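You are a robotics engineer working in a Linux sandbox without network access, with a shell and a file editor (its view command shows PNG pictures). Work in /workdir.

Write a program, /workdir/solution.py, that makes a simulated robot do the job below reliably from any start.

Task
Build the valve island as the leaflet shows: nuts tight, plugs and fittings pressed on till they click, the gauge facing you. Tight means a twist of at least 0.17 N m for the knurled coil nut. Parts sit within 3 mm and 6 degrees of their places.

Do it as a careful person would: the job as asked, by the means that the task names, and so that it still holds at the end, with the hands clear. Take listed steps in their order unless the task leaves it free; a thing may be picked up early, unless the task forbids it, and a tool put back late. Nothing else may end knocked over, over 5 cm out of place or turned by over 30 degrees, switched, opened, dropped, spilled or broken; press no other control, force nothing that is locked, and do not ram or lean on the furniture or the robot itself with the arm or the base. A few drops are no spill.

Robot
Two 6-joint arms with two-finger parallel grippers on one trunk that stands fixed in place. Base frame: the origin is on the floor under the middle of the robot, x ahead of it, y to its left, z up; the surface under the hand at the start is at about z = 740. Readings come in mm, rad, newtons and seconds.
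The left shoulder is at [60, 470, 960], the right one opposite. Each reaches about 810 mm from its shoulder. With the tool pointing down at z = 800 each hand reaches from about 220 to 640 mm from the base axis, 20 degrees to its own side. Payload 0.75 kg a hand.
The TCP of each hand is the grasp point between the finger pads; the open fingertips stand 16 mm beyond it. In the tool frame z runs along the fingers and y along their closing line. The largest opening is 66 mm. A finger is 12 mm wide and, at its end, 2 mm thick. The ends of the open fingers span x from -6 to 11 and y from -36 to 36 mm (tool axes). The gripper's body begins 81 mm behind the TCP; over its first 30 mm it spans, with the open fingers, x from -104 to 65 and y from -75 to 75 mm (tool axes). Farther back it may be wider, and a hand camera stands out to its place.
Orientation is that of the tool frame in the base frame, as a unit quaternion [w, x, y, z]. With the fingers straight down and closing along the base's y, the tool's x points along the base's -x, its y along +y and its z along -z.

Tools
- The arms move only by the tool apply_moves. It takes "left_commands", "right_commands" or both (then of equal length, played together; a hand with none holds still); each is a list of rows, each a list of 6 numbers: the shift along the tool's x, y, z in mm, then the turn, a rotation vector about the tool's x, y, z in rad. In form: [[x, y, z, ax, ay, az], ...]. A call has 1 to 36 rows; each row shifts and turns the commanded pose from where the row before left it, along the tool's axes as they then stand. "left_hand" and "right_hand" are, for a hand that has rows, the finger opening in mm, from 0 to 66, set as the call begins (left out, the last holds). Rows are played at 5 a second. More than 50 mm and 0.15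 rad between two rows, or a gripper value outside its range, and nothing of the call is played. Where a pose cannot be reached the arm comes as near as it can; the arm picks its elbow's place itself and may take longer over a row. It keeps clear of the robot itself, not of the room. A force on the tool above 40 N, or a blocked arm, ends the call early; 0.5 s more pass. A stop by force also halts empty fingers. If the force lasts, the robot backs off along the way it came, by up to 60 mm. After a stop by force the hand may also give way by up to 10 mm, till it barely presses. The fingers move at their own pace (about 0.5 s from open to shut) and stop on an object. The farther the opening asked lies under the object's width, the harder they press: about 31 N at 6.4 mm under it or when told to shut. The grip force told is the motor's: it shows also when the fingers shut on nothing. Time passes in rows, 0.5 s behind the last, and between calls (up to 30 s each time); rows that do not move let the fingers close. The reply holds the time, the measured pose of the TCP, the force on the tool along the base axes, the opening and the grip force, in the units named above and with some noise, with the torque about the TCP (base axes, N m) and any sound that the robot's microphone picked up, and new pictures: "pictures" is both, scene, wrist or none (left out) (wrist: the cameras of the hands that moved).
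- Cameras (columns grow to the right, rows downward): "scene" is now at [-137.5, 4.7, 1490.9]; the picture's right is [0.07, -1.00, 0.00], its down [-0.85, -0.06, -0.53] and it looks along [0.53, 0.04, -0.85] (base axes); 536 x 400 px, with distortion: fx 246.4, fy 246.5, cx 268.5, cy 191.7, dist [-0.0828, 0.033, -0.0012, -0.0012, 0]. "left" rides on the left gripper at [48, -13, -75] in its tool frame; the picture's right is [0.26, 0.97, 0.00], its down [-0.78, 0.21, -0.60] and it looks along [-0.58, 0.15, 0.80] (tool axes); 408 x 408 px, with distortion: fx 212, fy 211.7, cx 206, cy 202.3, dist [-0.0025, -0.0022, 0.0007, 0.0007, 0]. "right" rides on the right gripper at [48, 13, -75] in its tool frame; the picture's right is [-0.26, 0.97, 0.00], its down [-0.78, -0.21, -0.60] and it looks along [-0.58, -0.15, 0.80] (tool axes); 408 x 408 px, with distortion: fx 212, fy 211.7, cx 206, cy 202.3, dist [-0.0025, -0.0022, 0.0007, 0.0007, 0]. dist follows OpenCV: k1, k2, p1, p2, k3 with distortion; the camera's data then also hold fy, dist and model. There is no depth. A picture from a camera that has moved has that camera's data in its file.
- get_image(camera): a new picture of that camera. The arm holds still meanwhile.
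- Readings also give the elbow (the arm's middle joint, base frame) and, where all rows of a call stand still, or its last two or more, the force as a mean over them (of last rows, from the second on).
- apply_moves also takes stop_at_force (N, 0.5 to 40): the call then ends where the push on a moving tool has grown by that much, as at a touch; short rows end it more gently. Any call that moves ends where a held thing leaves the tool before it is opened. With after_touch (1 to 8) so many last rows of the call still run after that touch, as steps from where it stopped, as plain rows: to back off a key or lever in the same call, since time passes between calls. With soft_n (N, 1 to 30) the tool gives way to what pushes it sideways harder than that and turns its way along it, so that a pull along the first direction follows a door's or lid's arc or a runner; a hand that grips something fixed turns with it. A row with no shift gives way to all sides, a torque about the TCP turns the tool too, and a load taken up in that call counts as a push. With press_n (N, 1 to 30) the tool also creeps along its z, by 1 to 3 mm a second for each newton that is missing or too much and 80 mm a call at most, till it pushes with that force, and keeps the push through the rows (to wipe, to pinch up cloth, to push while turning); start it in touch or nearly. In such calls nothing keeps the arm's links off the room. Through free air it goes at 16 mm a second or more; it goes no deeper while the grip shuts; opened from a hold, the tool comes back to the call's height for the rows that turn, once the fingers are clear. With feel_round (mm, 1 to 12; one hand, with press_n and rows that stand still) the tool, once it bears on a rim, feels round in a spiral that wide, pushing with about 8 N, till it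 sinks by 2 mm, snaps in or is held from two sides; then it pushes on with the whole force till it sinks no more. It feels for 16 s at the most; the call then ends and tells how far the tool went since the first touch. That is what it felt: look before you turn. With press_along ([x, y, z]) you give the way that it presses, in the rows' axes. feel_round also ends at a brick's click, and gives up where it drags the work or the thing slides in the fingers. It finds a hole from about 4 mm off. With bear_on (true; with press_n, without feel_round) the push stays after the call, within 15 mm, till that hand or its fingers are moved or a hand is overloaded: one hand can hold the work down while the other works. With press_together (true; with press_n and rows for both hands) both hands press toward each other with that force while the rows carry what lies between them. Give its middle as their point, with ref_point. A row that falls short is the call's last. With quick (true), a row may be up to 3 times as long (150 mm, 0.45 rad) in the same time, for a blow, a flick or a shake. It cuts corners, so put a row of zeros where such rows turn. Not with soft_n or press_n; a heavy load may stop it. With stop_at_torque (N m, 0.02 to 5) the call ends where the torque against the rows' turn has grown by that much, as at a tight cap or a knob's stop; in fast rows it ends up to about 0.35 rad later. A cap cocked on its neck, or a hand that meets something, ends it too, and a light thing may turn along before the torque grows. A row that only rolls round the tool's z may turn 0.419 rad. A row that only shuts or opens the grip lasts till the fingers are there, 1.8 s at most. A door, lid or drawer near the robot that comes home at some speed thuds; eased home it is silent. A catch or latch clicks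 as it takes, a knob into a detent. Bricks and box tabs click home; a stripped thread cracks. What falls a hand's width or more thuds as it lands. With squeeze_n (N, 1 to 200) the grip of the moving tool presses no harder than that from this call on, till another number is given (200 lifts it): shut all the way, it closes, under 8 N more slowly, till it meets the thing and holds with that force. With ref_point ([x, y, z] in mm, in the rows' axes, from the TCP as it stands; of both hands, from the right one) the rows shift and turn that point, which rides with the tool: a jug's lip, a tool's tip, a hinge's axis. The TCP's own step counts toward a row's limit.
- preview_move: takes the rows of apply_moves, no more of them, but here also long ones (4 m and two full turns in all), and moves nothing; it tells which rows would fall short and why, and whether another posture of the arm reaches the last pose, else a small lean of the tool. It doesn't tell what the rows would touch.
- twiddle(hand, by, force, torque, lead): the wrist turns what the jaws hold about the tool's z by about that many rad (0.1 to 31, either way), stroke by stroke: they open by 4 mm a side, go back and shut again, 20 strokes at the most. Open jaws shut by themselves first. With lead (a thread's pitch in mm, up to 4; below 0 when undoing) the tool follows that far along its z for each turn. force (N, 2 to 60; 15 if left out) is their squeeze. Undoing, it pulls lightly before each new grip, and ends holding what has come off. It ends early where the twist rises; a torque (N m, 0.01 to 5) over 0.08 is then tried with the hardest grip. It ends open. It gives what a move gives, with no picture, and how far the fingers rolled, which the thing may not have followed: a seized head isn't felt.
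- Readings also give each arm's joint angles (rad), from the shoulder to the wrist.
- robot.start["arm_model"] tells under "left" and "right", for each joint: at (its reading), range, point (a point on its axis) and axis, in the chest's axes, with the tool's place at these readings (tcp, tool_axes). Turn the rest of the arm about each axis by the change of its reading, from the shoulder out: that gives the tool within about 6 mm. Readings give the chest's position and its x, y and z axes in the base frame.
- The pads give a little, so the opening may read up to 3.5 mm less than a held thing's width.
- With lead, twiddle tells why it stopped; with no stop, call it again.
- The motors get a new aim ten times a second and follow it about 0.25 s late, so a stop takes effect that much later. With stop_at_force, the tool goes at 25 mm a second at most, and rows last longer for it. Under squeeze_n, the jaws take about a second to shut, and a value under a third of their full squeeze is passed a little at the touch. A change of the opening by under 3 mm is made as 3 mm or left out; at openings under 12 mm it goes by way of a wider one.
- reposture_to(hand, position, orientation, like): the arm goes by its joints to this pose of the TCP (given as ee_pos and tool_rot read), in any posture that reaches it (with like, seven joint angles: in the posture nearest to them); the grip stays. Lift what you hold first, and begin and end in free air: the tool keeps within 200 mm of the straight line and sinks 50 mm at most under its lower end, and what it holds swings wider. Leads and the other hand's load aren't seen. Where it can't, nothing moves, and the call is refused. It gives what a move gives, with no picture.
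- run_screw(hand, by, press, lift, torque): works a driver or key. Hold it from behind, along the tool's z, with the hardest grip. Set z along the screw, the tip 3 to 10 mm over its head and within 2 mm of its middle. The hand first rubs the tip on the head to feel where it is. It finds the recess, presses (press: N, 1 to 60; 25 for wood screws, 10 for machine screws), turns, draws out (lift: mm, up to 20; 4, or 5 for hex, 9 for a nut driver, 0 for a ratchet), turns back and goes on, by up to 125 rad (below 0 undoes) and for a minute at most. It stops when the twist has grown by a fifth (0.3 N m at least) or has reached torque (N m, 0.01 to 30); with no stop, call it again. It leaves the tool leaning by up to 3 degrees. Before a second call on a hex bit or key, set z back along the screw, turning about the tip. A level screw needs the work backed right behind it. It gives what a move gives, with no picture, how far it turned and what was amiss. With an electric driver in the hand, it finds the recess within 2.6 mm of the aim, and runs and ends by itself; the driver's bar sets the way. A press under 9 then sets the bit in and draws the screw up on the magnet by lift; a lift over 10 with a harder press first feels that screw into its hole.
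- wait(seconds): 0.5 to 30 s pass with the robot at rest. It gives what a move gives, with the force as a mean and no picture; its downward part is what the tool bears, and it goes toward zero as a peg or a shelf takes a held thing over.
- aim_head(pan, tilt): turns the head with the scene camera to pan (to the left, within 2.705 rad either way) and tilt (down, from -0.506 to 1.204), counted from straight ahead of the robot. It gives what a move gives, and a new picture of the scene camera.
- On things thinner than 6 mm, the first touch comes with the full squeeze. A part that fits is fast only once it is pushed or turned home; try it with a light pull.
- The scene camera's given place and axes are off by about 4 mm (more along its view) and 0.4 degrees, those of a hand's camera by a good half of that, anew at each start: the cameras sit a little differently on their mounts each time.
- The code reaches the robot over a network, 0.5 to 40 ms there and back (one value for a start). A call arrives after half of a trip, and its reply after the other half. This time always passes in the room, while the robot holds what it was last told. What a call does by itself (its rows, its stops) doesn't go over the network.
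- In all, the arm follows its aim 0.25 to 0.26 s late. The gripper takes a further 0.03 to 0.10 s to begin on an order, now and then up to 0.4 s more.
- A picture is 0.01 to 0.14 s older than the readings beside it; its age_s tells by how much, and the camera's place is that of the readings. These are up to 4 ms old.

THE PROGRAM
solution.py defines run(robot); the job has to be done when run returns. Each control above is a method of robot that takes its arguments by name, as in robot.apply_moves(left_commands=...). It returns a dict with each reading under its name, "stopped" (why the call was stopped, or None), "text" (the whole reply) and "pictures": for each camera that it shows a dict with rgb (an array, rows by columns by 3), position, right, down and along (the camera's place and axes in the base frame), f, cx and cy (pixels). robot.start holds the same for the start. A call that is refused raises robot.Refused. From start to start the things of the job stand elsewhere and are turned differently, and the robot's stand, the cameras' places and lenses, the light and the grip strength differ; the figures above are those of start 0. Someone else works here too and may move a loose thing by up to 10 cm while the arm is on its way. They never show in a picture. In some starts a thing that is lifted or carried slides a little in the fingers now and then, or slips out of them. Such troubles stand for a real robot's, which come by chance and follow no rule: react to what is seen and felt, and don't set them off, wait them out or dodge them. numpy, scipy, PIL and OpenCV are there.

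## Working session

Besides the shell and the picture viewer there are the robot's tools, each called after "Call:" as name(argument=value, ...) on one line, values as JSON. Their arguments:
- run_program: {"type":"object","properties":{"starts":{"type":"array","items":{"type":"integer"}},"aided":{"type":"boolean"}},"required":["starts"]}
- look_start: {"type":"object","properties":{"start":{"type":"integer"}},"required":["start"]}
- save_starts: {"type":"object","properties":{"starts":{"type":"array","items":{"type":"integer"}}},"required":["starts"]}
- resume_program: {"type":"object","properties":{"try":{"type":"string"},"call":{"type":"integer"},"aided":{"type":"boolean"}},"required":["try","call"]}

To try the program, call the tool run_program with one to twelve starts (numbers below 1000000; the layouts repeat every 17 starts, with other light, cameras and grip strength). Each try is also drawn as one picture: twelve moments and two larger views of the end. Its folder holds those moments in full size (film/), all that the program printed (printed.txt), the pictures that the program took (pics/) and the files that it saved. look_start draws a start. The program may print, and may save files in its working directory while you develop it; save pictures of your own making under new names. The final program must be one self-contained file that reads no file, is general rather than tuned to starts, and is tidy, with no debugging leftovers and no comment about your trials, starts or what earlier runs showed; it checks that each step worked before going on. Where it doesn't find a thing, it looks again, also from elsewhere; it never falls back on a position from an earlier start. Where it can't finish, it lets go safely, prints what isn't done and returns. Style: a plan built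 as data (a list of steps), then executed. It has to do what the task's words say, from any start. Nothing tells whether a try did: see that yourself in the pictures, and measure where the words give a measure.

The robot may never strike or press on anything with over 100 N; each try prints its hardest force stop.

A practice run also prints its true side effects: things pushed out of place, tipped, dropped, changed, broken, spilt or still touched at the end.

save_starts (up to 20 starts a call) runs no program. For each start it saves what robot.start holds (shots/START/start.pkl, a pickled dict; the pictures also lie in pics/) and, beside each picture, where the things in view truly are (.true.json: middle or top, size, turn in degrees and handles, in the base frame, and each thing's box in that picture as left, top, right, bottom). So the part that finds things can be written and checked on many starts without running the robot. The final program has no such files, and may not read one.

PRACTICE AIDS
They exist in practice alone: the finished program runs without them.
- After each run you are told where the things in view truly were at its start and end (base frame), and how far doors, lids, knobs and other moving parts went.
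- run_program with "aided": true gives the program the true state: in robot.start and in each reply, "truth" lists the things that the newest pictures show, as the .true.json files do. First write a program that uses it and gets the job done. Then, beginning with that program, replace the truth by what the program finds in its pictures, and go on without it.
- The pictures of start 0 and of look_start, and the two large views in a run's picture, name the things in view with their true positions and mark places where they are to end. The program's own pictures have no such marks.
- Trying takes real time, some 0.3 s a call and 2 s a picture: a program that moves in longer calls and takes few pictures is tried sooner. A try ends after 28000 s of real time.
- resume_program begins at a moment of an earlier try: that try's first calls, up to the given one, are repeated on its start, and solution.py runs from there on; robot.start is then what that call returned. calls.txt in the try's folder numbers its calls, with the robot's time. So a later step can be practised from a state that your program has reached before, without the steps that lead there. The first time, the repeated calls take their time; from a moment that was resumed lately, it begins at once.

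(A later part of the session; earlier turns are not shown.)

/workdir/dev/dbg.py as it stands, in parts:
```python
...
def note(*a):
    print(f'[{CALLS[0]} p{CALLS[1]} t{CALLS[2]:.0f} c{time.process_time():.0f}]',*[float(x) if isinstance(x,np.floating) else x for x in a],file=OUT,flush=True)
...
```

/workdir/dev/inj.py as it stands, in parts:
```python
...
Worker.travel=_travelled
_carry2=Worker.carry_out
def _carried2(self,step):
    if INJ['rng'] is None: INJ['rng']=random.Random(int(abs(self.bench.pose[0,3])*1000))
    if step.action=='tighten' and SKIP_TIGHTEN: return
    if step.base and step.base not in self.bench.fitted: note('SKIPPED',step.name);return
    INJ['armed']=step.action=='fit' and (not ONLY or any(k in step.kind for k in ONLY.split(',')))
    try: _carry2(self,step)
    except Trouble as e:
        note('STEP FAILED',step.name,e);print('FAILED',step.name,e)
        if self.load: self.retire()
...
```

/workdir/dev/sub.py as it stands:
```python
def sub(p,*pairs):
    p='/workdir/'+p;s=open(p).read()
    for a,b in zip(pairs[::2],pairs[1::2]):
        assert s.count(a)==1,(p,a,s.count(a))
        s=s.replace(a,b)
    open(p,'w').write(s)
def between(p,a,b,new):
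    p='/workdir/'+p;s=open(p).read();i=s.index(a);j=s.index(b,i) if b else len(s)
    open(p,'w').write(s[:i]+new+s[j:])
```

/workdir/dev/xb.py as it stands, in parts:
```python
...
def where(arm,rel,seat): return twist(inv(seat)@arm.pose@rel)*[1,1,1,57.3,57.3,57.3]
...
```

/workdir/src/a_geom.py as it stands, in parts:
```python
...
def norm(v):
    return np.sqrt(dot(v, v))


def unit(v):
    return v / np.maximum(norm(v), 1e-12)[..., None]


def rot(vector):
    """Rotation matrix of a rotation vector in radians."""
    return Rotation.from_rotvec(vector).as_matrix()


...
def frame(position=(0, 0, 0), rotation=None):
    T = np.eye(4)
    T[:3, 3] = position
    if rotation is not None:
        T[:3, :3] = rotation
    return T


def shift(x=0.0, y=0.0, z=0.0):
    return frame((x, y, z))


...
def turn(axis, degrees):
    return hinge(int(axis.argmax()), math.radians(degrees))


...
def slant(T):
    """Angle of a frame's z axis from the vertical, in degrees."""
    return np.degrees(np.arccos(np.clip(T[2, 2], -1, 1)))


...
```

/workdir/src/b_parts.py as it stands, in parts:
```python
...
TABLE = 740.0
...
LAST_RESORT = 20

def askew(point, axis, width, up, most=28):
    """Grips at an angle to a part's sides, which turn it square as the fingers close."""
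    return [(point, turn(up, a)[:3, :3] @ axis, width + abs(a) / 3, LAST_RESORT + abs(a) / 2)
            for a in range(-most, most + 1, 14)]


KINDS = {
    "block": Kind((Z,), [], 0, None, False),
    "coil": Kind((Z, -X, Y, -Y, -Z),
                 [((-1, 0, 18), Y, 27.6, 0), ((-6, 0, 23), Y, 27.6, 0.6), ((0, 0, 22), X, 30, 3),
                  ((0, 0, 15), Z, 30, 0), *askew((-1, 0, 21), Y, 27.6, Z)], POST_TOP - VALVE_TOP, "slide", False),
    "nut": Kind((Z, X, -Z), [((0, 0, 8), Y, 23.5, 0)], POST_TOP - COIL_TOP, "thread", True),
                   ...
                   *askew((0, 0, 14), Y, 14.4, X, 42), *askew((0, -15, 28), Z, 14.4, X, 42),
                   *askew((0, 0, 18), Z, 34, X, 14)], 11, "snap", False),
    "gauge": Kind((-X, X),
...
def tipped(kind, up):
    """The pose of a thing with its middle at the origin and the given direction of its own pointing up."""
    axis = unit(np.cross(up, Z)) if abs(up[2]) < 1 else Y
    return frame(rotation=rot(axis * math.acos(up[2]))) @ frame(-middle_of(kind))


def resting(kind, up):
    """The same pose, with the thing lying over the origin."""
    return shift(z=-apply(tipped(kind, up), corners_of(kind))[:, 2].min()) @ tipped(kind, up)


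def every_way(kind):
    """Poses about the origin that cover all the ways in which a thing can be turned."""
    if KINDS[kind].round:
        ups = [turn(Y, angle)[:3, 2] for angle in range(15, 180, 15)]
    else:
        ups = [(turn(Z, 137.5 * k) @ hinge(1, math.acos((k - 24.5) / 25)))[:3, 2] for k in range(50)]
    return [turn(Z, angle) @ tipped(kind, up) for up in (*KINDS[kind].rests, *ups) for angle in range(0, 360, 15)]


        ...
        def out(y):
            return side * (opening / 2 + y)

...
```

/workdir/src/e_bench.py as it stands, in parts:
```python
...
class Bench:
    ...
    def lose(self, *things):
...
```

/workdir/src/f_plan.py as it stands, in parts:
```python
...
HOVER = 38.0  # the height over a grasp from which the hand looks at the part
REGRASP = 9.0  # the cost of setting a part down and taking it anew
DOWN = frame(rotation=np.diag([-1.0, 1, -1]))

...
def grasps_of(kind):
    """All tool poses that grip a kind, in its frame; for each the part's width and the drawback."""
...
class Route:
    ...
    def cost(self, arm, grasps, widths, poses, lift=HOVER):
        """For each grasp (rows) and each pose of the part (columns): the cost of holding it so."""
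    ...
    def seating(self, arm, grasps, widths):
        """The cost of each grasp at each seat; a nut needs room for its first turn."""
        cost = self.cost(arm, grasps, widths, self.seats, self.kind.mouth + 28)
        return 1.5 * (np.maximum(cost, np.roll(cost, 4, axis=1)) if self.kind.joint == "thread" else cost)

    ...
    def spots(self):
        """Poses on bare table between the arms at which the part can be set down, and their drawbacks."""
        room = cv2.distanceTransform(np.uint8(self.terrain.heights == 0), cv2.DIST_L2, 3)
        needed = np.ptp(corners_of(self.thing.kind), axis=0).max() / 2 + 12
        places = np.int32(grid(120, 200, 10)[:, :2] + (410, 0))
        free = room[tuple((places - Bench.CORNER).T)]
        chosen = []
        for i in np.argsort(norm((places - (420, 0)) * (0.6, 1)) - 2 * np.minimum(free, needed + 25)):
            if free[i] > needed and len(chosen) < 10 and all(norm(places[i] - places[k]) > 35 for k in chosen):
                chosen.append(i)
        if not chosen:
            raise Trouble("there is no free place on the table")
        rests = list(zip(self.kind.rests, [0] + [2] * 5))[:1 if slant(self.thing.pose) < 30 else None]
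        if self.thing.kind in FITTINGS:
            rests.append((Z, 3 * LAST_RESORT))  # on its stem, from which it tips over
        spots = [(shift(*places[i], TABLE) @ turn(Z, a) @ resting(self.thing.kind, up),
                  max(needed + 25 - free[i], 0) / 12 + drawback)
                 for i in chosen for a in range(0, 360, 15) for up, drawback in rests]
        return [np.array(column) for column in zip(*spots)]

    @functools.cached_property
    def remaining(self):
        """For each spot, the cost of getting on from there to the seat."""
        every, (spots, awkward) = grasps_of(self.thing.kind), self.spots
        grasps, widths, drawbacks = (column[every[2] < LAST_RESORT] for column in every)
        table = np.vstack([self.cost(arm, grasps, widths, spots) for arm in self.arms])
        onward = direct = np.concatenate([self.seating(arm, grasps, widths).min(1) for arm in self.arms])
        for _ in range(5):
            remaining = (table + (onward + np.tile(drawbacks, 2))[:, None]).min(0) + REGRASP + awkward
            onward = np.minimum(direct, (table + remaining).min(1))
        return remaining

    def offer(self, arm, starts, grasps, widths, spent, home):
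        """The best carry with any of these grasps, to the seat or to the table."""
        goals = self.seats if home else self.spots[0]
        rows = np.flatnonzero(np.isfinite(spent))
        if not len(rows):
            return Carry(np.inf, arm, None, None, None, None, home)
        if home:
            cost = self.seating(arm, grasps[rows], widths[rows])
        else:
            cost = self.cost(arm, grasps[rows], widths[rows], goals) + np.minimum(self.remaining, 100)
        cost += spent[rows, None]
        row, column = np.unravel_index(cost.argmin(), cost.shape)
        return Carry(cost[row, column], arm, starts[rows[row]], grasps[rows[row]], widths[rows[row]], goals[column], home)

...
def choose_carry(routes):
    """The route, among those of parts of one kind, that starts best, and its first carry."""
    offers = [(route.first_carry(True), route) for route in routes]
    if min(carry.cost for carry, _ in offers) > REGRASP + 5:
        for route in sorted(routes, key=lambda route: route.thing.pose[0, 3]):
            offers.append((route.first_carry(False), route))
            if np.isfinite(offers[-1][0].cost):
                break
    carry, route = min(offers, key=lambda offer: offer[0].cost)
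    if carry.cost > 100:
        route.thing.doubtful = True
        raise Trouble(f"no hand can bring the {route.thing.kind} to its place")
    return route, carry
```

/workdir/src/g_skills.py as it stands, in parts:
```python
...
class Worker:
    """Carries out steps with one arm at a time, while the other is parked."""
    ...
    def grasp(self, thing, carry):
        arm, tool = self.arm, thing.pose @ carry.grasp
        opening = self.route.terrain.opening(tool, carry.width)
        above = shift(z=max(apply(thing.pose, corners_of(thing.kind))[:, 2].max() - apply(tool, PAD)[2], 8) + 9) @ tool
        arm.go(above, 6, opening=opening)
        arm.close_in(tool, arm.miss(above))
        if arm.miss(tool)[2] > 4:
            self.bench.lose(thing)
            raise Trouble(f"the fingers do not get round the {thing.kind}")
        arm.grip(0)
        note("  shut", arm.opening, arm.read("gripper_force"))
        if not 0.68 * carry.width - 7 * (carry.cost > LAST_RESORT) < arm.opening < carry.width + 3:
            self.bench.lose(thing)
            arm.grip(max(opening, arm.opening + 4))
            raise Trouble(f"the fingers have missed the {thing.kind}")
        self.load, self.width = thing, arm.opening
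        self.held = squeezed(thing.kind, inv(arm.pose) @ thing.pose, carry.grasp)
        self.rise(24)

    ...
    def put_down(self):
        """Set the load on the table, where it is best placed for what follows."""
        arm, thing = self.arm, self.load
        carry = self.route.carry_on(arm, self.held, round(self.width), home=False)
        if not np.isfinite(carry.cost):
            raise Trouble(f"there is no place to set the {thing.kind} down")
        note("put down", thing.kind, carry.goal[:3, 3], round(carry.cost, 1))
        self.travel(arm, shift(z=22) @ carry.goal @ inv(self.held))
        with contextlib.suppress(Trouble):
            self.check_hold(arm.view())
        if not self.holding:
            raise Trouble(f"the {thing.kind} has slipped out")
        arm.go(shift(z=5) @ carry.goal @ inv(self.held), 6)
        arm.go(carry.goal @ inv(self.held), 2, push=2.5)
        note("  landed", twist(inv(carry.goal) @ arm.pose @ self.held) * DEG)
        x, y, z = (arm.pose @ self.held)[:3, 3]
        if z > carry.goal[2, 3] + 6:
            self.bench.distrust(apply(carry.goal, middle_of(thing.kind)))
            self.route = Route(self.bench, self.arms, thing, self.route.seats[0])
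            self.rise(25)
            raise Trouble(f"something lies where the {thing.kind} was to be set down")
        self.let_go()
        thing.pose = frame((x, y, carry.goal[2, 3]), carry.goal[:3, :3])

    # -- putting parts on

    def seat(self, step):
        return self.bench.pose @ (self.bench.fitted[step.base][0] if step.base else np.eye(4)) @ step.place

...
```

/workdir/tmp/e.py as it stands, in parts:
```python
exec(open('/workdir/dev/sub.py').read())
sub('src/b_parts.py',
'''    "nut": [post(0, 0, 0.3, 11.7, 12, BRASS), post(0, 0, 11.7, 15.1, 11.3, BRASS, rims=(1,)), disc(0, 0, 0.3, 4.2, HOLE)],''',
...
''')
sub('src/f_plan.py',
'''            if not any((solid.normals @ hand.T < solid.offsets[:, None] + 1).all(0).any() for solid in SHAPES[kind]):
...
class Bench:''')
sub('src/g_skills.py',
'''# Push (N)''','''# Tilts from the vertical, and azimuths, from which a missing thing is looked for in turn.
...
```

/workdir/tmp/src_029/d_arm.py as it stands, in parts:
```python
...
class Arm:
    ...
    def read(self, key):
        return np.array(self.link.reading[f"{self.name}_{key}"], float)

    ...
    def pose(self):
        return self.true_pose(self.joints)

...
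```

View /workdir/tmp/o2.png

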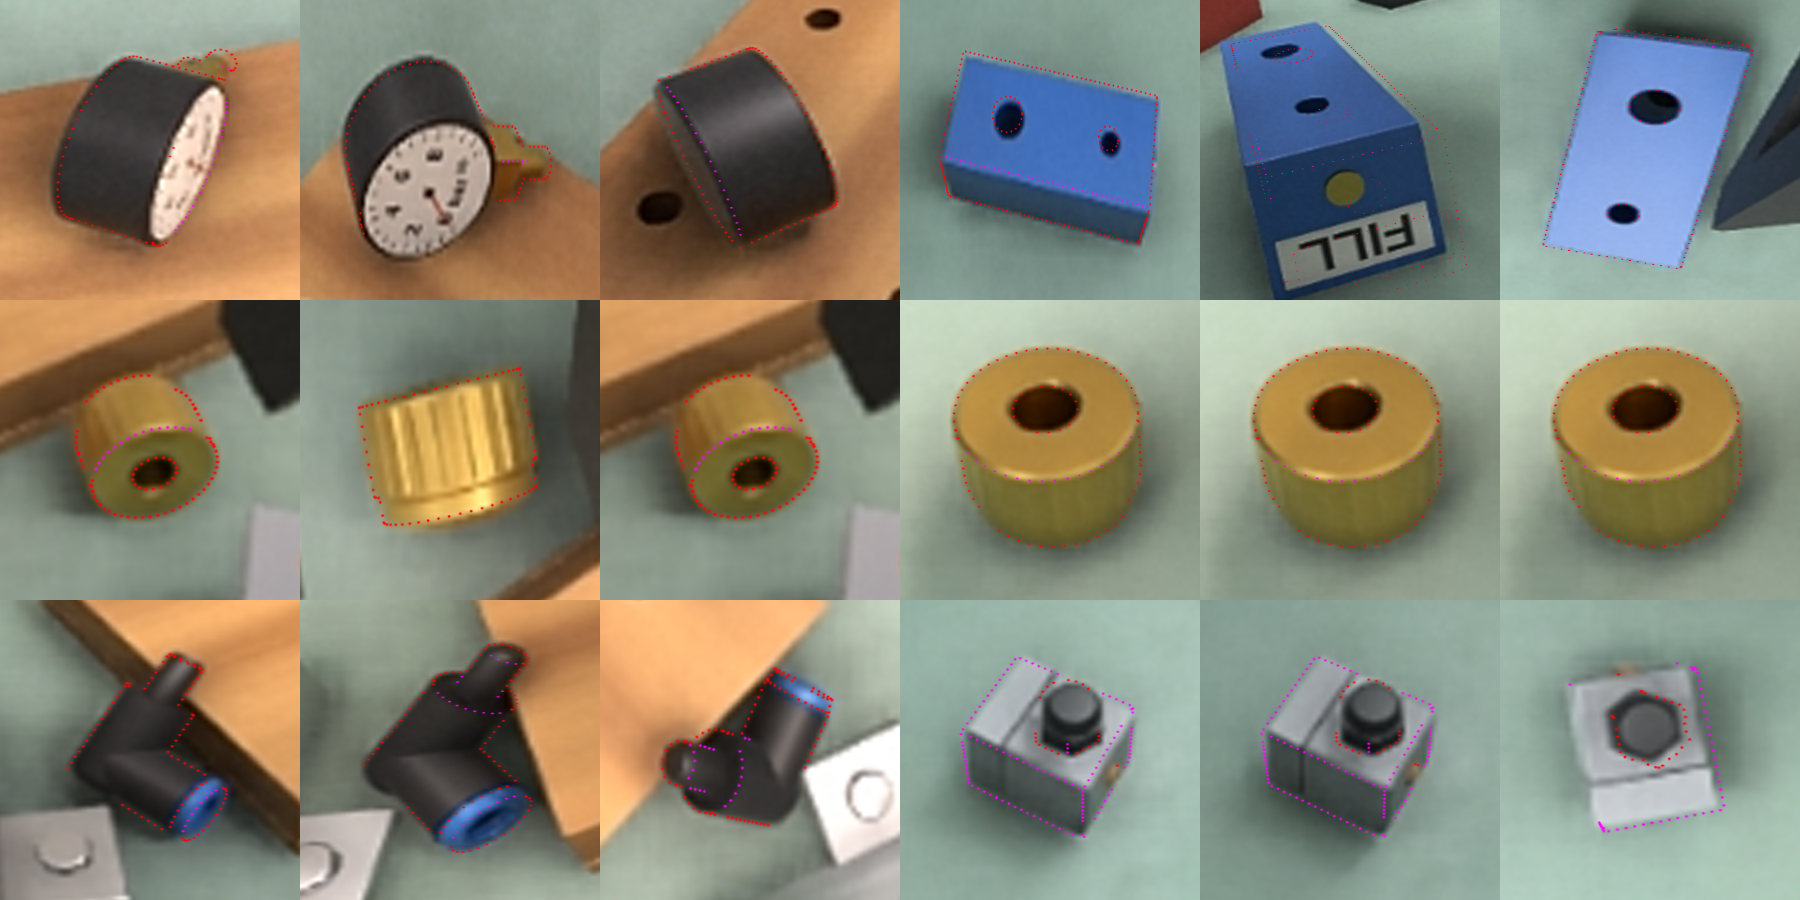

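```bash
cd /workdir && python - <<'EOF'
exec(open('dev/sub.py').read())
between('src/f_plan.py','''        rests = list(zip(self.kind.rests''','''    def offer(self''','''        rests = list(zip(self.kind.rests, [0] + [2] * 5))[:1 if slant(self.thing.pose) < 30 else None]
        rests += [(up, TOPPLE) for up in (Z, self.thing.pose[2, :3]) if topples(self.thing.kind, up)]
        spots = [(shift(*places[i], TABLE) @ turn(Z, a) @ resting(self.thing.kind, up),
                  max(needed + 25 - free[i], 0) / 12 + drawback)
                 for i in chosen for a in range(0, 360, 15) for up, drawback in rests]
        return [np.array(column) for column in zip(*spots)]

    @functools.cached_property
    def remaining(self):
        """For each spot, the cost of getting on from there to the seat."""
        every, (spots, awkward) = grasps_of(self.thing.kind), self.spots
        grasps, widths, drawbacks = (column[every[2] < LAST_RESORT] for column in every)
        table = np.vstack([self.cost(arm, grasps, widths, spots) for arm in self.arms])
        onward = direct = np.concatenate([self.seating(arm, grasps, widths).min(1) for arm in self.arms])
        for _ in range(5):
            remaining = (table + (onward + np.tile(drawbacks, 2))[:, None]).min(0) + REGRASP
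            remaining = np.where(awkward < TOPPLE, remaining, 0) + awkward
            onward = np.minimum(direct, (table + remaining).min(1))
        return np.minimum(remaining, HOPELESS)

''')
sub('src/f_plan.py','+ np.minimum(self.remaining, 100)','+ self.remaining','carry.cost > 100','carry.cost > HOPELESS',
'''REGRASP = 9.0  # the cost of setting a part down and taking it anew
''','''# The costs of setting a part down and taking it anew, of letting it topple, and of a dead end.
REGRASP, TOPPLE, HOPELESS = 9.0, 60.0, 200.0
''')
sub('src/b_parts.py','''def every_way(kind):''','''def topples(kind, up):
    return all(up @ rest < 0.97 for rest in KINDS[kind].rests) and not (KINDS[kind].round and abs(up[2]) < 0.25)


def every_way(kind):''','''*askew((0, 0, 18), Z, 34, X, 14)], 11,''','''*askew((0, 0, 18), Z, 34, X, 14), *askew((0, 0, 6), Y, 7.4, Z, 84, 0)], 11,''',
'''def askew(point, axis, width, up, most=28):''','''def askew(point, axis, width, up, most=28, widening=1 / 3):''','width + abs(a) / 3, LAST_RESORT + abs(a) / 2)','width + widening * abs(a), LAST_RESORT + 1.5 * widening * abs(a))',
'''axis = unit(np.cross(up, Z)) if abs(up[2]) < 1 else Y
    return frame(rotation=rot(axis * math.acos(up[2])))''','''axis = unit(np.cross(up, Z)) if up[:2].any() else Y
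    return frame(rotation=rot(axis * math.atan2(norm(up[:2]), up[2])))''')
sub('src/g_skills.py','''        if not 0.68 * carry.width - 7 * (carry.cost > LAST_RESORT) < arm.opening < carry.width + 3:''','''        if not (0.68 * carry.width if carry.cost < LAST_RESORT else 4) < arm.opening < carry.width + 3:''',
'''        thing.pose = frame((x, y, carry.goal[2, 3]), carry.goal[:3, :3])
''','''        thing.pose = frame((x, y, carry.goal[2, 3]), carry.goal[:3, :3])
        if topples(thing.kind, thing.pose[2, :3]):
            self.bench.lose(thing)
''')
sub('dev/inj.py','''_carry2=Worker.carry_out''','''_examine=Worker.examine
def _examined(self,thing):
    _examine(self,thing);T=[t for t in self.link.reading.get('truth') or [] if thing.kind.split()[-1] in t['name'].replace('coil ','')]
    if T: t=min(T,key=lambda t:norm(t['centre']-thing.middle));note('  truth',t['name'],t['centre'],'tilt',t['tilt'],'heading',(t['yaw']+270)%360-180)
Worker.examine=_examined
_carry2=Worker.carry_out''','''random.Random(int(abs(self.bench.pose[0,3])*1000))''','''random.Random(int(abs(self.bench.pose[0,3])*1000)+int(SEED))''',"ONLY=''","ONLY='';SEED=0")
EOF
python tmp/p2.py "030_start5:front right elbow:silencer:front left silencer" "030_start5:rear right gauge:elbow:front right elbow" "030_start0:rear right gauge:elbow:front right elbow"; sed -i 's/^R=\[restore.*/R=[restore("027_start14",n) for n in (110,113,116)];b=R[-1][2];V=[r[1] for r in R];b.things.append(b.settle(V,b.rummage(V,"gauge",np.array([650,-270.]),100).thing).thing)/' tmp/g.py; python tmp/g.py | head -12; python dev/build.py dev/inj.py
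```

```text
030_start5:front right elbow:silencer:front left silencer [ 702.69 -174.1   747.5 ] 48.6 45.0 remaining 11.9 1 s
   left reach 0 of 7128 free 0
   right reach 1164 of 7128 free 50
030_start5:rear right gauge:elbow:front right elbow [ 697.65 -183.79  747.58] inf 142.1 remaining 14.7 2 s
   left reach 0 of 1257 free 0
   right reach 94 of 1257 free 2
030_start0:rear right gauge:elbow:front right elbow [ 622.1  -218.64  747.43] inf 109.4 remaining 14.7 1 s
   left reach 0 of 1257 free 0
   right reach 443 of 1257 free 15
  rummage gauge [ 654. -250.  780.] 0.98 (array([ 649.9 , -249.63,  768.3 ]), 29)
  settle gauge 0.82 [(197, np.float64(0.88), False), (196, np.float64(0.81), False), (186, np.float64(0.94), True)]
[('block', array([ 648.96, -274.97,  741.41])), ('gauge', array([ 690.25, -268.55,  761.69]))]
[[   0.43   -0.33   -0.84  690.25]
 [   0.9     0.17    0.39 -268.55]
 [   0.01   -0.93    0.37  761.69]
 [   0.      0.      0.      1.  ]]
1.288182316078664 right True 19.0 
 [[  -0.79    0.43    0.43  651.98]
 [   0.38    0.9    -0.19 -250.78]
 [  -0.47    0.01   -0.88  790.27]
 [   0.      0.      0.      1.  ]] 
```

Call:
run_program(starts=[3,8], aided=true)

```text
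start 3: the program ran to its end; ended at 3312 s after 1859 calls; force stops 0; side effects: none; picture: runs/031_start3/film.png
truly, at the start (base frame, mm): blue valve middle [383.0, 26.0, 753.0], turned -115.0 degrees; solenoid coil middle [689.0, 267.0, 755.0], turned -82.0 degrees; green valve middle [468.0, 277.0, 753.0], turned -51.0 degrees; solenoid coil middle [456.0, 115.0, 755.0], turned -74.0 degrees; red valve middle [406.0, 195.0, 753.0], turned -94.0 degrees; solenoid coil middle [547.0, 165.0, 755.0], turned -100.0 degrees; knurled coil nut middle [484.0, -156.0, 748.0], turned 126.0 degrees; coil plug middle [503.0, -238.0, 754.0], turned -84.0 degrees; knurled coil nut middle [404.0, -191.0, 748.0], turned 69.0 degrees; coil plug middle [568.0, -267.0, 754.0], turned -103.0 degrees; knurled coil nut middle [470.0, -318.0, 748.0], turned 117.0 degrees; coil plug middle [563.0, -358.0, 754.0], turned -55.0 degrees; bronze silencer middle [650.0, -256.0, 770.0], turned -102.0 degrees; bronze silencer middle [636.0, -324.0, 770.0], turned -102.0 degrees; stem elbow middle [704.0, -274.0, 765.0], turned -102.0 degrees; pressure gauge middle [690.0, -336.0, 778.0], turned -102.0 degrees
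truly, at the end (base frame, mm): blue valve middle [577.0, 3.0, 781.0], turned -90.0 degrees; solenoid coil middle [575.0, 3.0, 809.0], turned -89.0 degrees; green valve middle [577.0, -52.0, 781.0], turned -90.0 degrees; solenoid coil middle [576.0, -52.0, 809.0], turned -90.0 degrees; red valve middle [577.0, -107.0, 781.0], turned -90.0 degrees; solenoid coil middle [576.0, -107.0, 809.0], turned -91.0 degrees; knurled coil nut middle [591.0, -52.0, 840.0], turned 25.0 degrees; coil plug middle [553.0, -52.0, 819.0], turned -90.0 degrees; knurled coil nut middle [591.0, 3.0, 840.0], turned -49.0 degrees; coil plug middle [553.0, 3.0, 819.0], turned -91.0 degrees; knurled coil nut middle [499.0, -230.0, 748.0], turned 112.0 degrees; coil plug middle [553.0, -107.0, 819.0], turned -91.0 degrees; bronze silencer middle [555.0, 53.0, 791.0], turned 100.0 degrees; bronze silencer middle [599.0, 53.0, 791.0], turned -135.0 degrees; stem elbow middle [652.0, -211.0, 748.0], turned -59.0 degrees; pressure gauge middle [603.0, -157.0, 800.0], turned -90.0 degrees
FAILED red nut fit red nut: no nut is to be seen
FAILED front right elbow fit front right elbow: no hand can bring the elbow to its place
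The valve island is built.

start 8: the program ran to its end; ended at 3877 s after 2078 calls; force stops 1, the hardest at 40 N; side effects: none; picture: runs/031_start8/film.png
truly, at the start (base frame, mm): blue valve middle [364.0, 35.0, 753.0], turned -54.0 degrees; solenoid coil middle [555.0, 278.0, 755.0], turned -76.0 degrees; green valve middle [358.0, 142.0, 753.0], turned -111.0 degrees; solenoid coil middle [487.0, 212.0, 755.0], turned -120.0 degrees; red valve middle [465.0, 85.0, 753.0], turned -68.0 degrees; solenoid coil middle [613.0, 147.0, 755.0], turned -77.0 degrees; knurled coil nut middle [352.0, -140.0, 748.0], turned 128.0 degrees; coil plug middle [459.0, -149.0, 754.0], turned -116.0 degrees; knurled coil nut middle [469.0, -246.0, 748.0], turned 64.0 degrees; coil plug middle [451.0, -319.0, 754.0], turned -93.0 degrees; knurled coil nut middle [352.0, -349.0, 748.0], turned 92.0 degrees; coil plug middle [419.0, -249.0, 754.0], turned -69.0 degrees; bronze silencer middle [594.0, -273.0, 770.0], turned -65.0 degrees; bronze silencer middle [623.0, -336.0, 770.0], turned -65.0 degrees; stem elbow middle [647.0, -255.0, 765.0], turned -65.0 degrees; pressure gauge middle [674.0, -313.0, 778.0], turned -65.0 degrees
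truly, at the end (base frame, mm): blue valve middle [577.0, 2.0, 781.0], turned -91.0 degrees; solenoid coil middle [576.0, 3.0, 809.0], turned -90.0 degrees; green valve middle [577.0, -52.0, 781.0], turned -90.0 degrees; solenoid coil middle [576.0, -52.0, 809.0], turned -90.0 degrees; red valve middle [577.0, -108.0, 781.0], turned 91.0 degrees; solenoid coil middle [575.0, -108.0, 809.0], turned -89.0 degrees; knurled coil nut middle [591.0, 3.0, 840.0], turned 25.0 degrees; coil plug middle [553.0, -108.0, 819.0], turned -88.0 degrees; knurled coil nut middle [591.0, -52.0, 840.0], turned 165.0 degrees; coil plug middle [553.0, 3.0, 819.0], turned -89.0 degrees; knurled coil nut middle [591.0, -107.0, 840.0], turned -39.0 degrees; coil plug middle [553.0, -52.0, 819.0], turned -89.0 degrees; bronze silencer middle [599.0, 52.0, 791.0], turned -48.0 degrees; bronze silencer middle [555.0, 52.0, 791.0], turned 62.0 degrees; stem elbow middle [551.0, -164.0, 786.0], turned -90.0 degrees; pressure gauge middle [603.0, -157.0, 800.0], turned -89.0 degrees
The valve island is built.
```

```bash
cd /workdir; cat > dev/sum3.sh <<'EOF'
#!/bin/bash
# sum3.sh RUN : condensed story of a drop test
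grep -E "=====|examined|truth|  settle [a-z]|TROUBLE|put down|take |FAILED|rummage" /workdir/runs/$1/out.txt | grep -v "injected slip" | sed -E 's/array//g; s/np.float64//g; s/ t[0-9]* c[0-9]*//; s/np\.//g; s/^\[[0-9]* (p[0-9]*)\]/\1/; s/ +/ /g; s/\(([0-9.]*)\)/\1/g; s/\.[0-9]+([] ,])/\1/4g' | cut -c1-125
EOF
chmod +x dev/sum3.sh; dev/sum3.sh 031_start8 | grep -v "^p[0-9]* take"
```

```text
p11 ===== fit blue valve
p19 settle blue valve 0.99 [(846, 0.99, False), (731, 0.98, False), (576, 0, False)]
p19 examined blue valve 0.99 (([452.09, 1.97, 751]), ([-0. , -0, 1. ]), 21)
p19 truth blue valve [455.0, -1.0, 753.0] tilt 0 heading 22.0
p22 put down blue valve [464.1 -20. 740.05] 17.6
p27 TROUBLE the left arm was stopped in row 12 (left hand): the force on the tool passed its limit at 40 N (the readings are 
p27 put down blue valve [464.1 -20. 740.05] 17.6
p34 ===== fit green valve
p36 put down green valve [363.62 16.35 740.05] 11.3
p42 settle green valve 0.82 [(684, 0.82, False), (659, 0.82, False), (407, 0, False)]
p42 examined green valve 0.82 (([356.11, 147.18, 752]), ([-0. , -0, 1. ]), -22)
p42 truth green valve [358.0, 143.0, 753.0] tilt 0 heading -21.0
p44 put down green valve [450. -5.9 740.05] 11.5
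p51 ===== fit red valve
p59 settle red valve 1.0 [(767, 1.0, False), (766, 1.0, False), (495, 0, False)]
p59 examined red valve 1.0 (([474.7 , -36.2 , 751]), ([-0. , 0, 1. ]), -168)
p59 truth red valve [477.0, -39.0, 753.0] tilt 180 heading 12.0
p61 put down red valve [340.03 -10.03 740.05] 10.2
p72 ===== fit blue coil
p81 rummage coil [602.01 107.55 752. ] 0.93 (([604 , 109, 757 ]), 9)
p85 settle coil 0.86 [(758, 0.87, False), (252, 0.69, True_), (236, 0, False)]
p85 examined coil 0.87 (([604.54, 110.09, 757]), ([-0. , -0, 0]), -12)
p85 truth solenoid coil [607.0, 107.0, 757.0] tilt 11 heading -12.0
p91 ===== fit green coil
p93 put down coil [415.55 30. 740.05] 11.2
p99 settle coil 0.89 [(753, 0.89, False), (263, 0.64, False), (237, 0, True_)]
p99 examined coil 0.89 (([458.07, 126.42, 754]), ([ 0., -0., 1.]), -18)
p99 truth solenoid coil [460.0, 123.0, 755.0] tilt 0 heading -17.0
p106 ===== fit red coil
p108 put down coil [435.55 0. 740.05] 10.6
p108 TROUBLE the left arm was stopped in row 6 (left hand): the held thing left the tool; the commanded pose is now the measu
p112 rummage coil [553.98 39.15 784. ] 0.51 (([559, 27, 780]), 127)
p112 rummage coil [585.98 35.15 800. ] 0.54 (([563, 38 , 810]), 98)
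p116 rummage coil [583.02 34.4 804. ] 0.45 (([571 , 21, 803]), 167)
p116 rummage coil [587.02 14.4 748. ] 0.45 (([571 , 21, 803]), 167)
p116 settle coil 0.45 [(-86, 0.38, True), (-90, 0.39, False), (-92, 0, True)]
p116 examined coil 0.39 (([571.02, 21.66, 802]), ([0, 0, 0]), 89)
p116 truth solenoid coil [573.0, 33.0, 793.0] tilt 14 heading 3.0
p116 TROUBLE no coil is to be seen
p120 rummage coil [563.02 38.4 788. ] 0.85 (([569, 36, 792]), 15)
p124 settle coil 0.81 [(558, 0.81, False), (199, 0.75, True), (197, 0, True)]
p124 examined coil 0.81 (([570.1 , 36.77, 792]), ([0, 0, 0]), 2)
p124 truth solenoid coil [573.0, 33.0, 793.0] tilt 14 heading 3.0
p126 put down coil [363.47 -27.78 740.05] 11.4
p133 ===== fit blue nut
p141 settle nut 0.99 [(257, 0.99, False), (193, 0.76, False)]
p141 examined nut 0.99 (([ 465.46, -242.09, 747]), ([-0, 0. , 1. ]), 0)
p141 truth knurled coil nut [470.0, -246.0, 748.0] tilt 0 heading 155.0
p146 ===== fit green nut
p148 TROUBLE the right arm was stopped (right hand): the held thing left the tool; the commanded pose is now the measured one
p154 settle nut 0.99 [(260, 0.99, False), (192, 0.74, False)]
p154 examined nut 0.99 (([ 463.88, -238.42, 747]), ([-0, -0. , 1. ]), 0)
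p154 truth knurled coil nut [469.0, -242.0, 748.0] tilt 0 heading 157.0
p159 ===== fit red nut
p167 settle nut 0.99 [(319, 0.99, False), (209, 0.79, False)]
p167 examined nut 0.99 (([ 357.01, -317.92, 750]), ([ 1. , 0, -0]), -168)
p167 truth knurled coil nut [362.0, -323.0, 751.0] tilt 90 heading 153.0
p172 ===== fit blue plug
p181 rummage plug [542.85 -23.79 776. ] 0.47 (([545, -22, 773]), 101)
p181 rummage plug [430.85 -55.79 852. ] 0.31 (([438, -64, 855]), 37)
p181 rummage plug [543.46 -20.52 772. ] 0.54 (([544, -15, 771]), 128)
p181 rummage plug [575.46 -20.52 748. ] 0.54 (([544, -15, 771]), 128)
p185 rummage plug [568.53 -19.46 824. ] 0.32 (([574, -23, 828]), 85)
p185 rummage plug [548.53 -23.46 776. ] 0.32 (([574, -23, 828]), 85)
p185 settle plug 0.32 [(-75, 0.36, False), (-78, 0.3, False), (-80, 0, False)]
p185 examined plug 0.36 (([574.55, -22.09, 827 ]), ([ 0, -0 , -0]), -83)
p185 truth coil plug [502.0, -90.0, 753.0] tilt 53 heading -64.0
p190 ===== fit green plug
p197 rummage plug [499.29 -89.46 748. ] 0.42 (([505, -82, 760 ]), 33)
p197 rummage plug [583.29 -33.46 832. ] 0.42 (([505, -82, 760 ]), 33)
p197 rummage plug [547.28 -24.9 788. ] 0.51 (([536, -31 , 785]), 74)
p197 rummage plug [559.28 3.1 812. ] 0.51 (([536, -31 , 785]), 74)
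p201 rummage plug [560.92 -27.5 856. ] 0.26 (([551 , -37, 862]), 84)
p201 rummage plug [548.92 -15.5 776. ] 0.26 (([551 , -37, 862]), 84)
p201 settle plug 0.26 [(-79, 0.23, False), (-109, 0.21, False), (-111, 0, False)]
p201 examined plug 0.23 (([551.48, -37.3 , 862]), ([0, 0, 0 ]), -77)
p201 truth coil plug [553.0, 3.0, 819.0] tilt 0 heading 1.0
p205 put down plug [346.68 -16.68 740.05] 10.4
p211 settle plug 0.89 [(426, 0.89, False), (350, 0.87, True_), (319, 0, True_)]
p211 examined plug 0.89 (([ 426.51, -288.34, 749]), ([-0, 1. , -0. ]), -64)
p211 truth coil plug [432.0, -292.0, 751.0] tilt 90 heading 110.0
p213 put down plug [454.32 30. 751. ] 14.3
p219 ===== fit red plug
p226 rummage plug [503.86 -83.93 748. ] 0.9 (([499, -86, 751]), 55)
p226 settle plug 0.9 [(403, 0.89, False), (333, 0.79, False), (269, 0, True_)]
p226 examined plug 0.89 (([499.25, -86.73, 751]), ([0, 0, 0]), -67)
p226 truth coil plug [502.0, -90.0, 753.0] tilt 53 heading -64.0
p228 put down plug [353.32 -23.32 740.05] 10.8
p234 settle plug 0.87 [(447, 0.87, False), (342, 0.83, True_), (318, 0, True_)]
p234 examined plug 0.87 (([487.97, -60.96, 749]), ([-0., -1., -0.]), -27)
p234 truth coil plug [491.0, -65.0, 751.0] tilt 90 heading 144.0
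p236 put down plug [396.29 43.84 751. ] 14.5
p242 ===== fit rear left silencer
p244 put down silencer [482.85 0. 747.8 ] 14.2
p254 settle silencer 0.85 [(362, 0.85, False), (-91, 0.39, False)]
p254 examined silencer 0.85 (([ 494.93, -184.28, 747]), ([ 1. , -0, -0]), 59)
p254 truth bronze silencer [499.0, -189.0, 748.0] tilt 93 heading -96.0
p256 put down silencer [368.57 -19.79 747.8 ] 13.2
p256 TROUBLE the right arm was stopped in row 6 (right hand): the held thing left the tool; the commanded pose is now the mea
p262 settle silencer 0.84 [(326, 0.84, False), (-124, 0.38, False)]
p262 examined silencer 0.84 (([ 470.44, -153.33, 747]), ([ 1. , 0, -0]), 126)
p262 truth bronze silencer [474.0, -159.0, 748.0] tilt 93 heading -96.0
p264 put down silencer [338.57 -39.79 747.8 ] 12.3
p270 ===== fit front left silencer
p279 rummage silencer [ 648.1 -197.2 748. ] 0.84 (([ 647, -197, 746]), 94)
p283 settle silencer 0.85 [(324, 0.85, False), (-112, 0.39, False)]
p283 examined silencer 0.85 (([ 646.74, -198.82, 747]), ([ 0, -0 , -0]), -54)
p283 truth bronze silencer [651.0, -201.0, 748.0] tilt 93 heading 173.0
p283 TROUBLE no hand can bring the silencer to its place
p287 settle silencer 0.83 [(308, 0.83, False), (-118, 0.37, False)]
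p287 examined silencer 0.83 (([ 646.78, -198.81, 747]), ([ 0, -0, -0]), -52)
p287 truth bronze silencer [651.0, -201.0, 748.0] tilt 93 heading 173.0
p289 put down silencer [434.09 7.93 747.8 ] 13.6
p295 ===== fit front right elbow
p297 TROUBLE the elbow is not where it was
p308 rummage elbow [ 644.3 -249.97 776. ] 0.87 (([ 644, -248, 765]), 1)
p312 settle elbow 0.88 [(276, 0.88, False), (274, 0.88, False), (272, 0, False)]
p312 examined elbow 0.88 (([ 644.8 , -249.43, 765]), ([-0. , -0, 1. ]), 62)
p312 truth stem elbow [650.0, -252.0, 765.0] tilt 0 heading 63.0
p321 rummage elbow [ 616.3 -217.97 764. ] 0.92 (([ 619, -221, 758]), 10)
p325 settle elbow 0.88 [(182, 0.88, False), (180, 0.88, False), (180, 0, False)]
p325 examined elbow 0.88 (([ 619.31, -221.12, 757]), ([0, 0, 0]), 41)
p325 truth stem elbow [624.0, -224.0, 757.0] tilt 11 heading 42.0
p330 ===== fit rear right gauge
p342 rummage gauge [ 716.3 -193.97 752. ] 0.94 (([ 726, -199, 749 ]), 89)
p346 settle gauge 0.86 [(488, 0.86, False), (488, 0.86, False), (333, 0, False)]
p346 examined gauge 0.86 (([ 724.66, -199.12, 751 ]), ([-1. , -0, 0]), 108)
p346 truth pressure gauge [731.0, -201.0, 750.0] tilt 90 heading 165.0
p348 put down gauge [334.27 7.24 749.4 ] 19.2
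p355 put down gauge [357.76 22.24 749.4 ] 17.6
p362 TROUBLE the gauge does not go on
p362 put down gauge [357.76 22.24 749.4 ] 18.6
p365 TROUBLE the right arm was stopped in row 5 (right hand): the held thing left the tool; the commanded pose is now the mea
p371 settle gauge 0.81 [(373, 0.81, False), (372, 0.47, False), (370, 0, False)]
p371 examined gauge 0.81 (([359.5 , -1.34, 750]), ([-1. , -0. , 0]), -70)
p371 truth pressure gauge [362.0, -7.0, 750.0] tilt 90 heading -55.0
```

```bash
cd /workdir && dev/sum3.sh 031_start3 | grep -v "^p[0-9]* take" | grep -E "=====|TROUBLE|examined|truth|FAILED" | cut -c1-110 | awk '{k=$2$3$4$5$6} k!=l{print} {l=k}' | head -90; sed -n '/p22 .*put down blue/,/p28 /p' runs/031_start8/out.txt | cut -c1-170 | head -32
```

```text
p11 ===== fit blue valve
p19 examined blue valve 0.96 (([380.37, 37.36, 751]), ([ 0, -0, 1. ]), -19)
p19 truth blue valve [381.0, 29.0, 753.0] tilt 0 heading -20.0
p28 ===== fit green valve
p36 examined green valve 0.87 (([470.97, 251.66, 752]), ([ 0. , -0, 1. ]), 53)
p36 truth green valve [471.0, 244.0, 753.0] tilt 0 heading 53.0
p38 TROUBLE the green valve is not where it was
p46 examined green valve 0.84 (([470.96, 251.64, 752]), ([ 0., -0., 1.]), 53)
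p46 truth green valve [471.0, 244.0, 753.0] tilt 0 heading 53.0
p50 examined red valve 1.0 (([354.61, 263.38, 752]), ([ 0., -0., 1.]), -1)
p50 truth red valve [354.0, 255.0, 753.0] tilt 0 heading -1.0
p59 ===== fit red valve
p67 examined red valve 1.0 (([353.7 , 258.27, 752]), ([ 0., -0., 1.]), -5)
p67 truth red valve [353.0, 250.0, 753.0] tilt 0 heading -5.0
p76 ===== fit blue coil
p84 examined coil 0.88 (([425.46, 65.37, 754]), ([ 0. , -0, 1. ]), 129)
p84 truth solenoid coil [425.0, 57.0, 755.0] tilt 0 heading 129.0
p90 ===== fit green coil
p98 examined coil 0.91 (([412.56, 38.8 , 753]), ([ 0. , -0, 1. ]), 123)
p98 truth solenoid coil [413.0, 30.0, 755.0] tilt 0 heading 123.0
p104 ===== fit red coil
p112 examined coil 0.94 (([512.83, 135.06, 754 ]), ([ 0., -0., 1.]), -9)
p112 truth solenoid coil [513.0, 126.0, 755.0] tilt 0 heading -9.0
p121 ===== fit blue nut
p129 examined nut 0.94 (([ 487.61, -141.6 , 746]), ([-0, 0. , 1. ]), 0)
p129 truth knurled coil nut [487.0, -151.0, 748.0] tilt 0 heading -142.0
p131 TROUBLE the right arm was stopped in row 3 (right hand): the held thing left the tool; the commanded pose
p137 examined nut 0.94 (([ 471.59, -309.09, 747]), ([-0., -0., 1.]), 0)
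p137 truth knurled coil nut [472.0, -318.0, 748.0] tilt 0 heading -166.0
p142 ===== fit green nut
p153 ===== fit red nut
p157 TROUBLE no nut is to be seen
p185 STEP FAILED red nut fit red nut: no nut is to be seen
p185 ===== fit blue plug
p193 examined plug 0.86 (([ 548.94, -233.63, 749 ]), ([0, 1. , 0. ]), 43)
p193 truth coil plug [549.0, -242.0, 751.0] tilt 90 heading -147.0
p195 TROUBLE the plug is not where it was
p201 examined nut 0.87 (([ 499.33, -222.04, 747]), ([ 0. , -0, 1. ]), 0)
p201 truth knurled coil nut [499.0, -231.0, 748.0] tilt 0 heading -158.0
p205 examined plug 0.57 (([ 763.27, -218.57, 791]), ([ 0, -0, -0]), -162)
p205 truth coil plug [549.0, -242.0, 751.0] tilt 90 heading -147.0
p215 ===== fit green plug
p223 examined plug 0.86 (([ 506.08, -253.01, 753]), ([0, 0, 1. ]), 9)
p223 truth coil plug [506.0, -262.0, 754.0] tilt 0 heading 9.0
p233 ===== fit red plug
p235 TROUBLE the plug is not where it was
p242 examined plug 0.85 (([ 576.9 , -325.13, 752]), ([0, 0, 1. ]), 36)
p242 truth coil plug [577.0, -334.0, 754.0] tilt 0 heading 35.0
p250 examined plug 0.84 (([ 592.54, -239.04, 753 ]), ([0, 0, 1. ]), 25)
p250 truth coil plug [593.0, -248.0, 754.0] tilt 0 heading 25.0
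p255 ===== fit rear left silencer
p268 examined silencer 0.97 (([ 642.4 , -289.65, 782]), ([-0., 0., 1.]), 10)
p268 truth bronze silencer [642.0, -299.0, 782.0] tilt 0 heading -3.0
p276 ===== fit front left silencer
p286 examined silencer 0.77 (([ 653.13, -202.25, 756]), ([ 0, 0, -0 ]), 87)
p286 truth bronze silencer [654.0, -213.0, 756.0] tilt 118 heading -161.0
p294 ===== fit front right elbow
p302 examined elbow 0.86 (([ 651.66, -201.6 , 748 ]), ([-1. , -0, -0]), -99)
p302 truth stem elbow [652.0, -211.0, 748.0] tilt 90 heading 31.0
p302 TROUBLE no hand can bring the elbow to its place
p306 examined elbow 0.88 (([ 651.96, -201.55, 747]), ([-1. , 0, -0]), 130)
p306 truth stem elbow [652.0, -211.0, 748.0] tilt 90 heading 31.0
p306 TROUBLE no hand can bring the elbow to its place
p310 examined elbow 0.88 (([ 651.86, -201.63, 748]), ([-1. , -0, -0]), -111)
p310 truth stem elbow [652.0, -211.0, 748.0] tilt 90 heading 31.0
p310 TROUBLE no hand can bring the elbow to its place
p314 examined elbow 0.87 (([ 651.68, -201.64, 748]), ([-1. , -0, -0]), -98)
p314 truth stem elbow [652.0, -211.0, 748.0] tilt 90 heading 31.0
p314 TROUBLE no hand can bring the elbow to its place
p318 examined elbow 0.85 (([ 651.74, -201.57, 748]), ([-1. , -0, -0]), -108)
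p318 truth stem elbow [652.0, -211.0, 748.0] tilt 90 heading 31.0
p318 TROUBLE no hand can bring the elbow to its place
p322 examined elbow 0.86 (([ 651.61, -201.63, 748]), ([-1. , -0, -0]), -102)
p322 truth stem elbow [652.0, -211.0, 748.0] tilt 90 heading 31.0
p322 TROUBLE no hand can bring the elbow to its place
p326 examined elbow 0.86 (([ 651.81, -201.51, 748]), ([-1. , -0, -0]), -112)
p326 truth stem elbow [652.0, -211.0, 748.0] tilt 90 heading 31.0
p326 TROUBLE no hand can bring the elbow to its place
p326 STEP FAILED front right elbow fit front right elbow: no hand can bring the elbow to its place
p326 ===== fit rear right gauge
p330 examined elbow 0.87 (([ 651.61, -201.57, 748]), ([-1. , -0, -0]), -109)
p330 truth stem elbow [652.0, -211.0, 748.0] tilt 90 heading 31.0
p343 examined gauge 0.89 (([ 660.17, -249.35, 790]), ([0, 0, 1. ]), -6)
p343 truth pressure gauge [660.0, -259.0, 790.0] tilt 0 heading -5.0
[112 p22 t190 c19] put down blue valve [464.1  -20.   740.05] 17.6
[116 p23 t196 c20]   hold 0.94 219 [-0.1  -0.01 -0.02 -0.24 -0.19  0.04]
[118 p23 t198 c20]   landed [-0.38 -0.16  0.18  0.33  0.23 -0.08]
[121 p23 t202 c20] take blue valve left 7.1 [463.72 -20.16 740.05] [-15.   0.  19.] True
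[126 p23 t216 c20]   settle [-0.1 -0.7 -0.2]
[127 p24 t216 c20]   match blue valve 0.97 (array([463.31, -21.48, 739.46]), -1, 0)
[131 p25 t221 c20]   miss [1.22 0.99 0.43]
[132 p25 t222 c20]   shut 27.4 32.8
[137 p26 t228 c20]   hold 0.97 193 [-0.5  -0.06  0.29  1.01  0.07 -0.26]
[137 p26 t228 c20]   register False 0.8 158 [-0.31  0.48  0.47 -0.12 -0.35  0.29]
[140 p27 t230 c20]   hold 0.99 200 [-0.05  0.05 -0.01 -0.26 -0.13  0.08]
[140 p27 t230 c20]   register False 0.91 260 [-0.11  0.01 -0.23  0.01 -0.25 -0.02]
[141 p27 t231 c20]    low [-0.26 -0.14 66.1 ] [ 0.28 -0.37] 0 0 [-1.1  2.5  2. ] 27.4 []
[142 p27 t234 c20]    low [-0.26  0.32 60.72] [ 0.38 -0.32] 0 0 [-5.6  7.7  0.9] 27.4 []
[143 p27 t236 c20]    low [ 0.46  0.23 54.64] [ 0.38 -0.32] 0 0 [ 11.2 -16.2  -5.7] 27.4 []
[144 p27 t239 c20]    low [ 0.18  0.05 52.01] [ 0.38 -0.32] 0 0 [-3.6  6.2  1.8] 27.4 []
[145 p27 t241 c20]    low [-0.08 -0.1  45.11] [ 0.38 -0.32] 0 0 [-8.8 13.4  1.7] 27.4 []
[146 p27 t244 c20]    low [ 0.04 -0.03 40.51] [ 0.38 -0.32] 0 0 [ 11.4 -17.1  -6.8] 27.4 []
[147 p27 t246 c20]    low [ 0.24  0.23 34.85] [ 0.38 -0.32] 0 0 [-5.2 10.3  0.8] 27.4 []
[148 p27 t249 c20]    low [ 0.24  0.09 31.36] [ 0.38 -0.32] 0 0 [-7.  11.7  2. ] 27.4 []
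[149 p27 t252 c20]    low [ 0.16  0.34 27.56] [ 0.38 -0.32] 0 0 [ 1.1 -1.8 -1.2] 27.4 []
[150 p27 t254 c20]    low [ 0.8   0.22 18.19] [ 0.38 -0.32] 0 0 [ 10.8 -13.9  -5.9] 27.4 []
[151 p27 t257 c20]    low [ 0.09  0.09 17.26] [ 0.38 -0.32] 1 0 [-8.1 14.   3. ] 27.4 []
[152 p27 t259 c20]    low [ 0.04  0.15 11.91] [ 0.38 -0.32] 0 1 [ 10.2 -15.9  -6.7] 27.4 []
[153 p27 t262 c20]    low [ 0.01 -0.09  7.23] [ 0.38 -0.32] 0 0 [ 5.3 -7.1 -2.8] 27.4 []
[154 p27 t264 c20]    low [-0.41  0.01  4.38] [ 0.38 -0.32] 0 0 [-7.7 13.   2.9] 27.4 []
[155 p27 t267 c20]    low [ 0.8  -0.63  4.16] [ 0.38 -0.32] 1 0 [  5.9 -10.1  -3.2] 27.4 []
[156 p27 t270 c21]    low [ 0.68 -0.15  4.52] [ 0.38 -0.32] 2 1 [ 6.4 -9.1 -2.2] 27.4 []
[157 p27 t271 c21]    low [0.52 0.36 5.22] [ 0.38 -0.32] 3 2 [-7.9 12.8  6.2] 27.4 []
[158 p27 t272 c21]    low [0.83 0.42 5.49] [ 0.38 -0.32] 4 3 [0.4 3.2 4.4] 27.4 []
[159 p27 t273 c21]    low [0.89 0.55 5.51] [ 0.38 -0.32] 5 4 [ 2.3 -0.5  7. ] 27.4 []
[160 p27 t274 c21]    low [1.31 0.9  5.17] [ 0.38 -0.32] 6 5 [ 11.4 -13.4   8.1] 27.4 []
```

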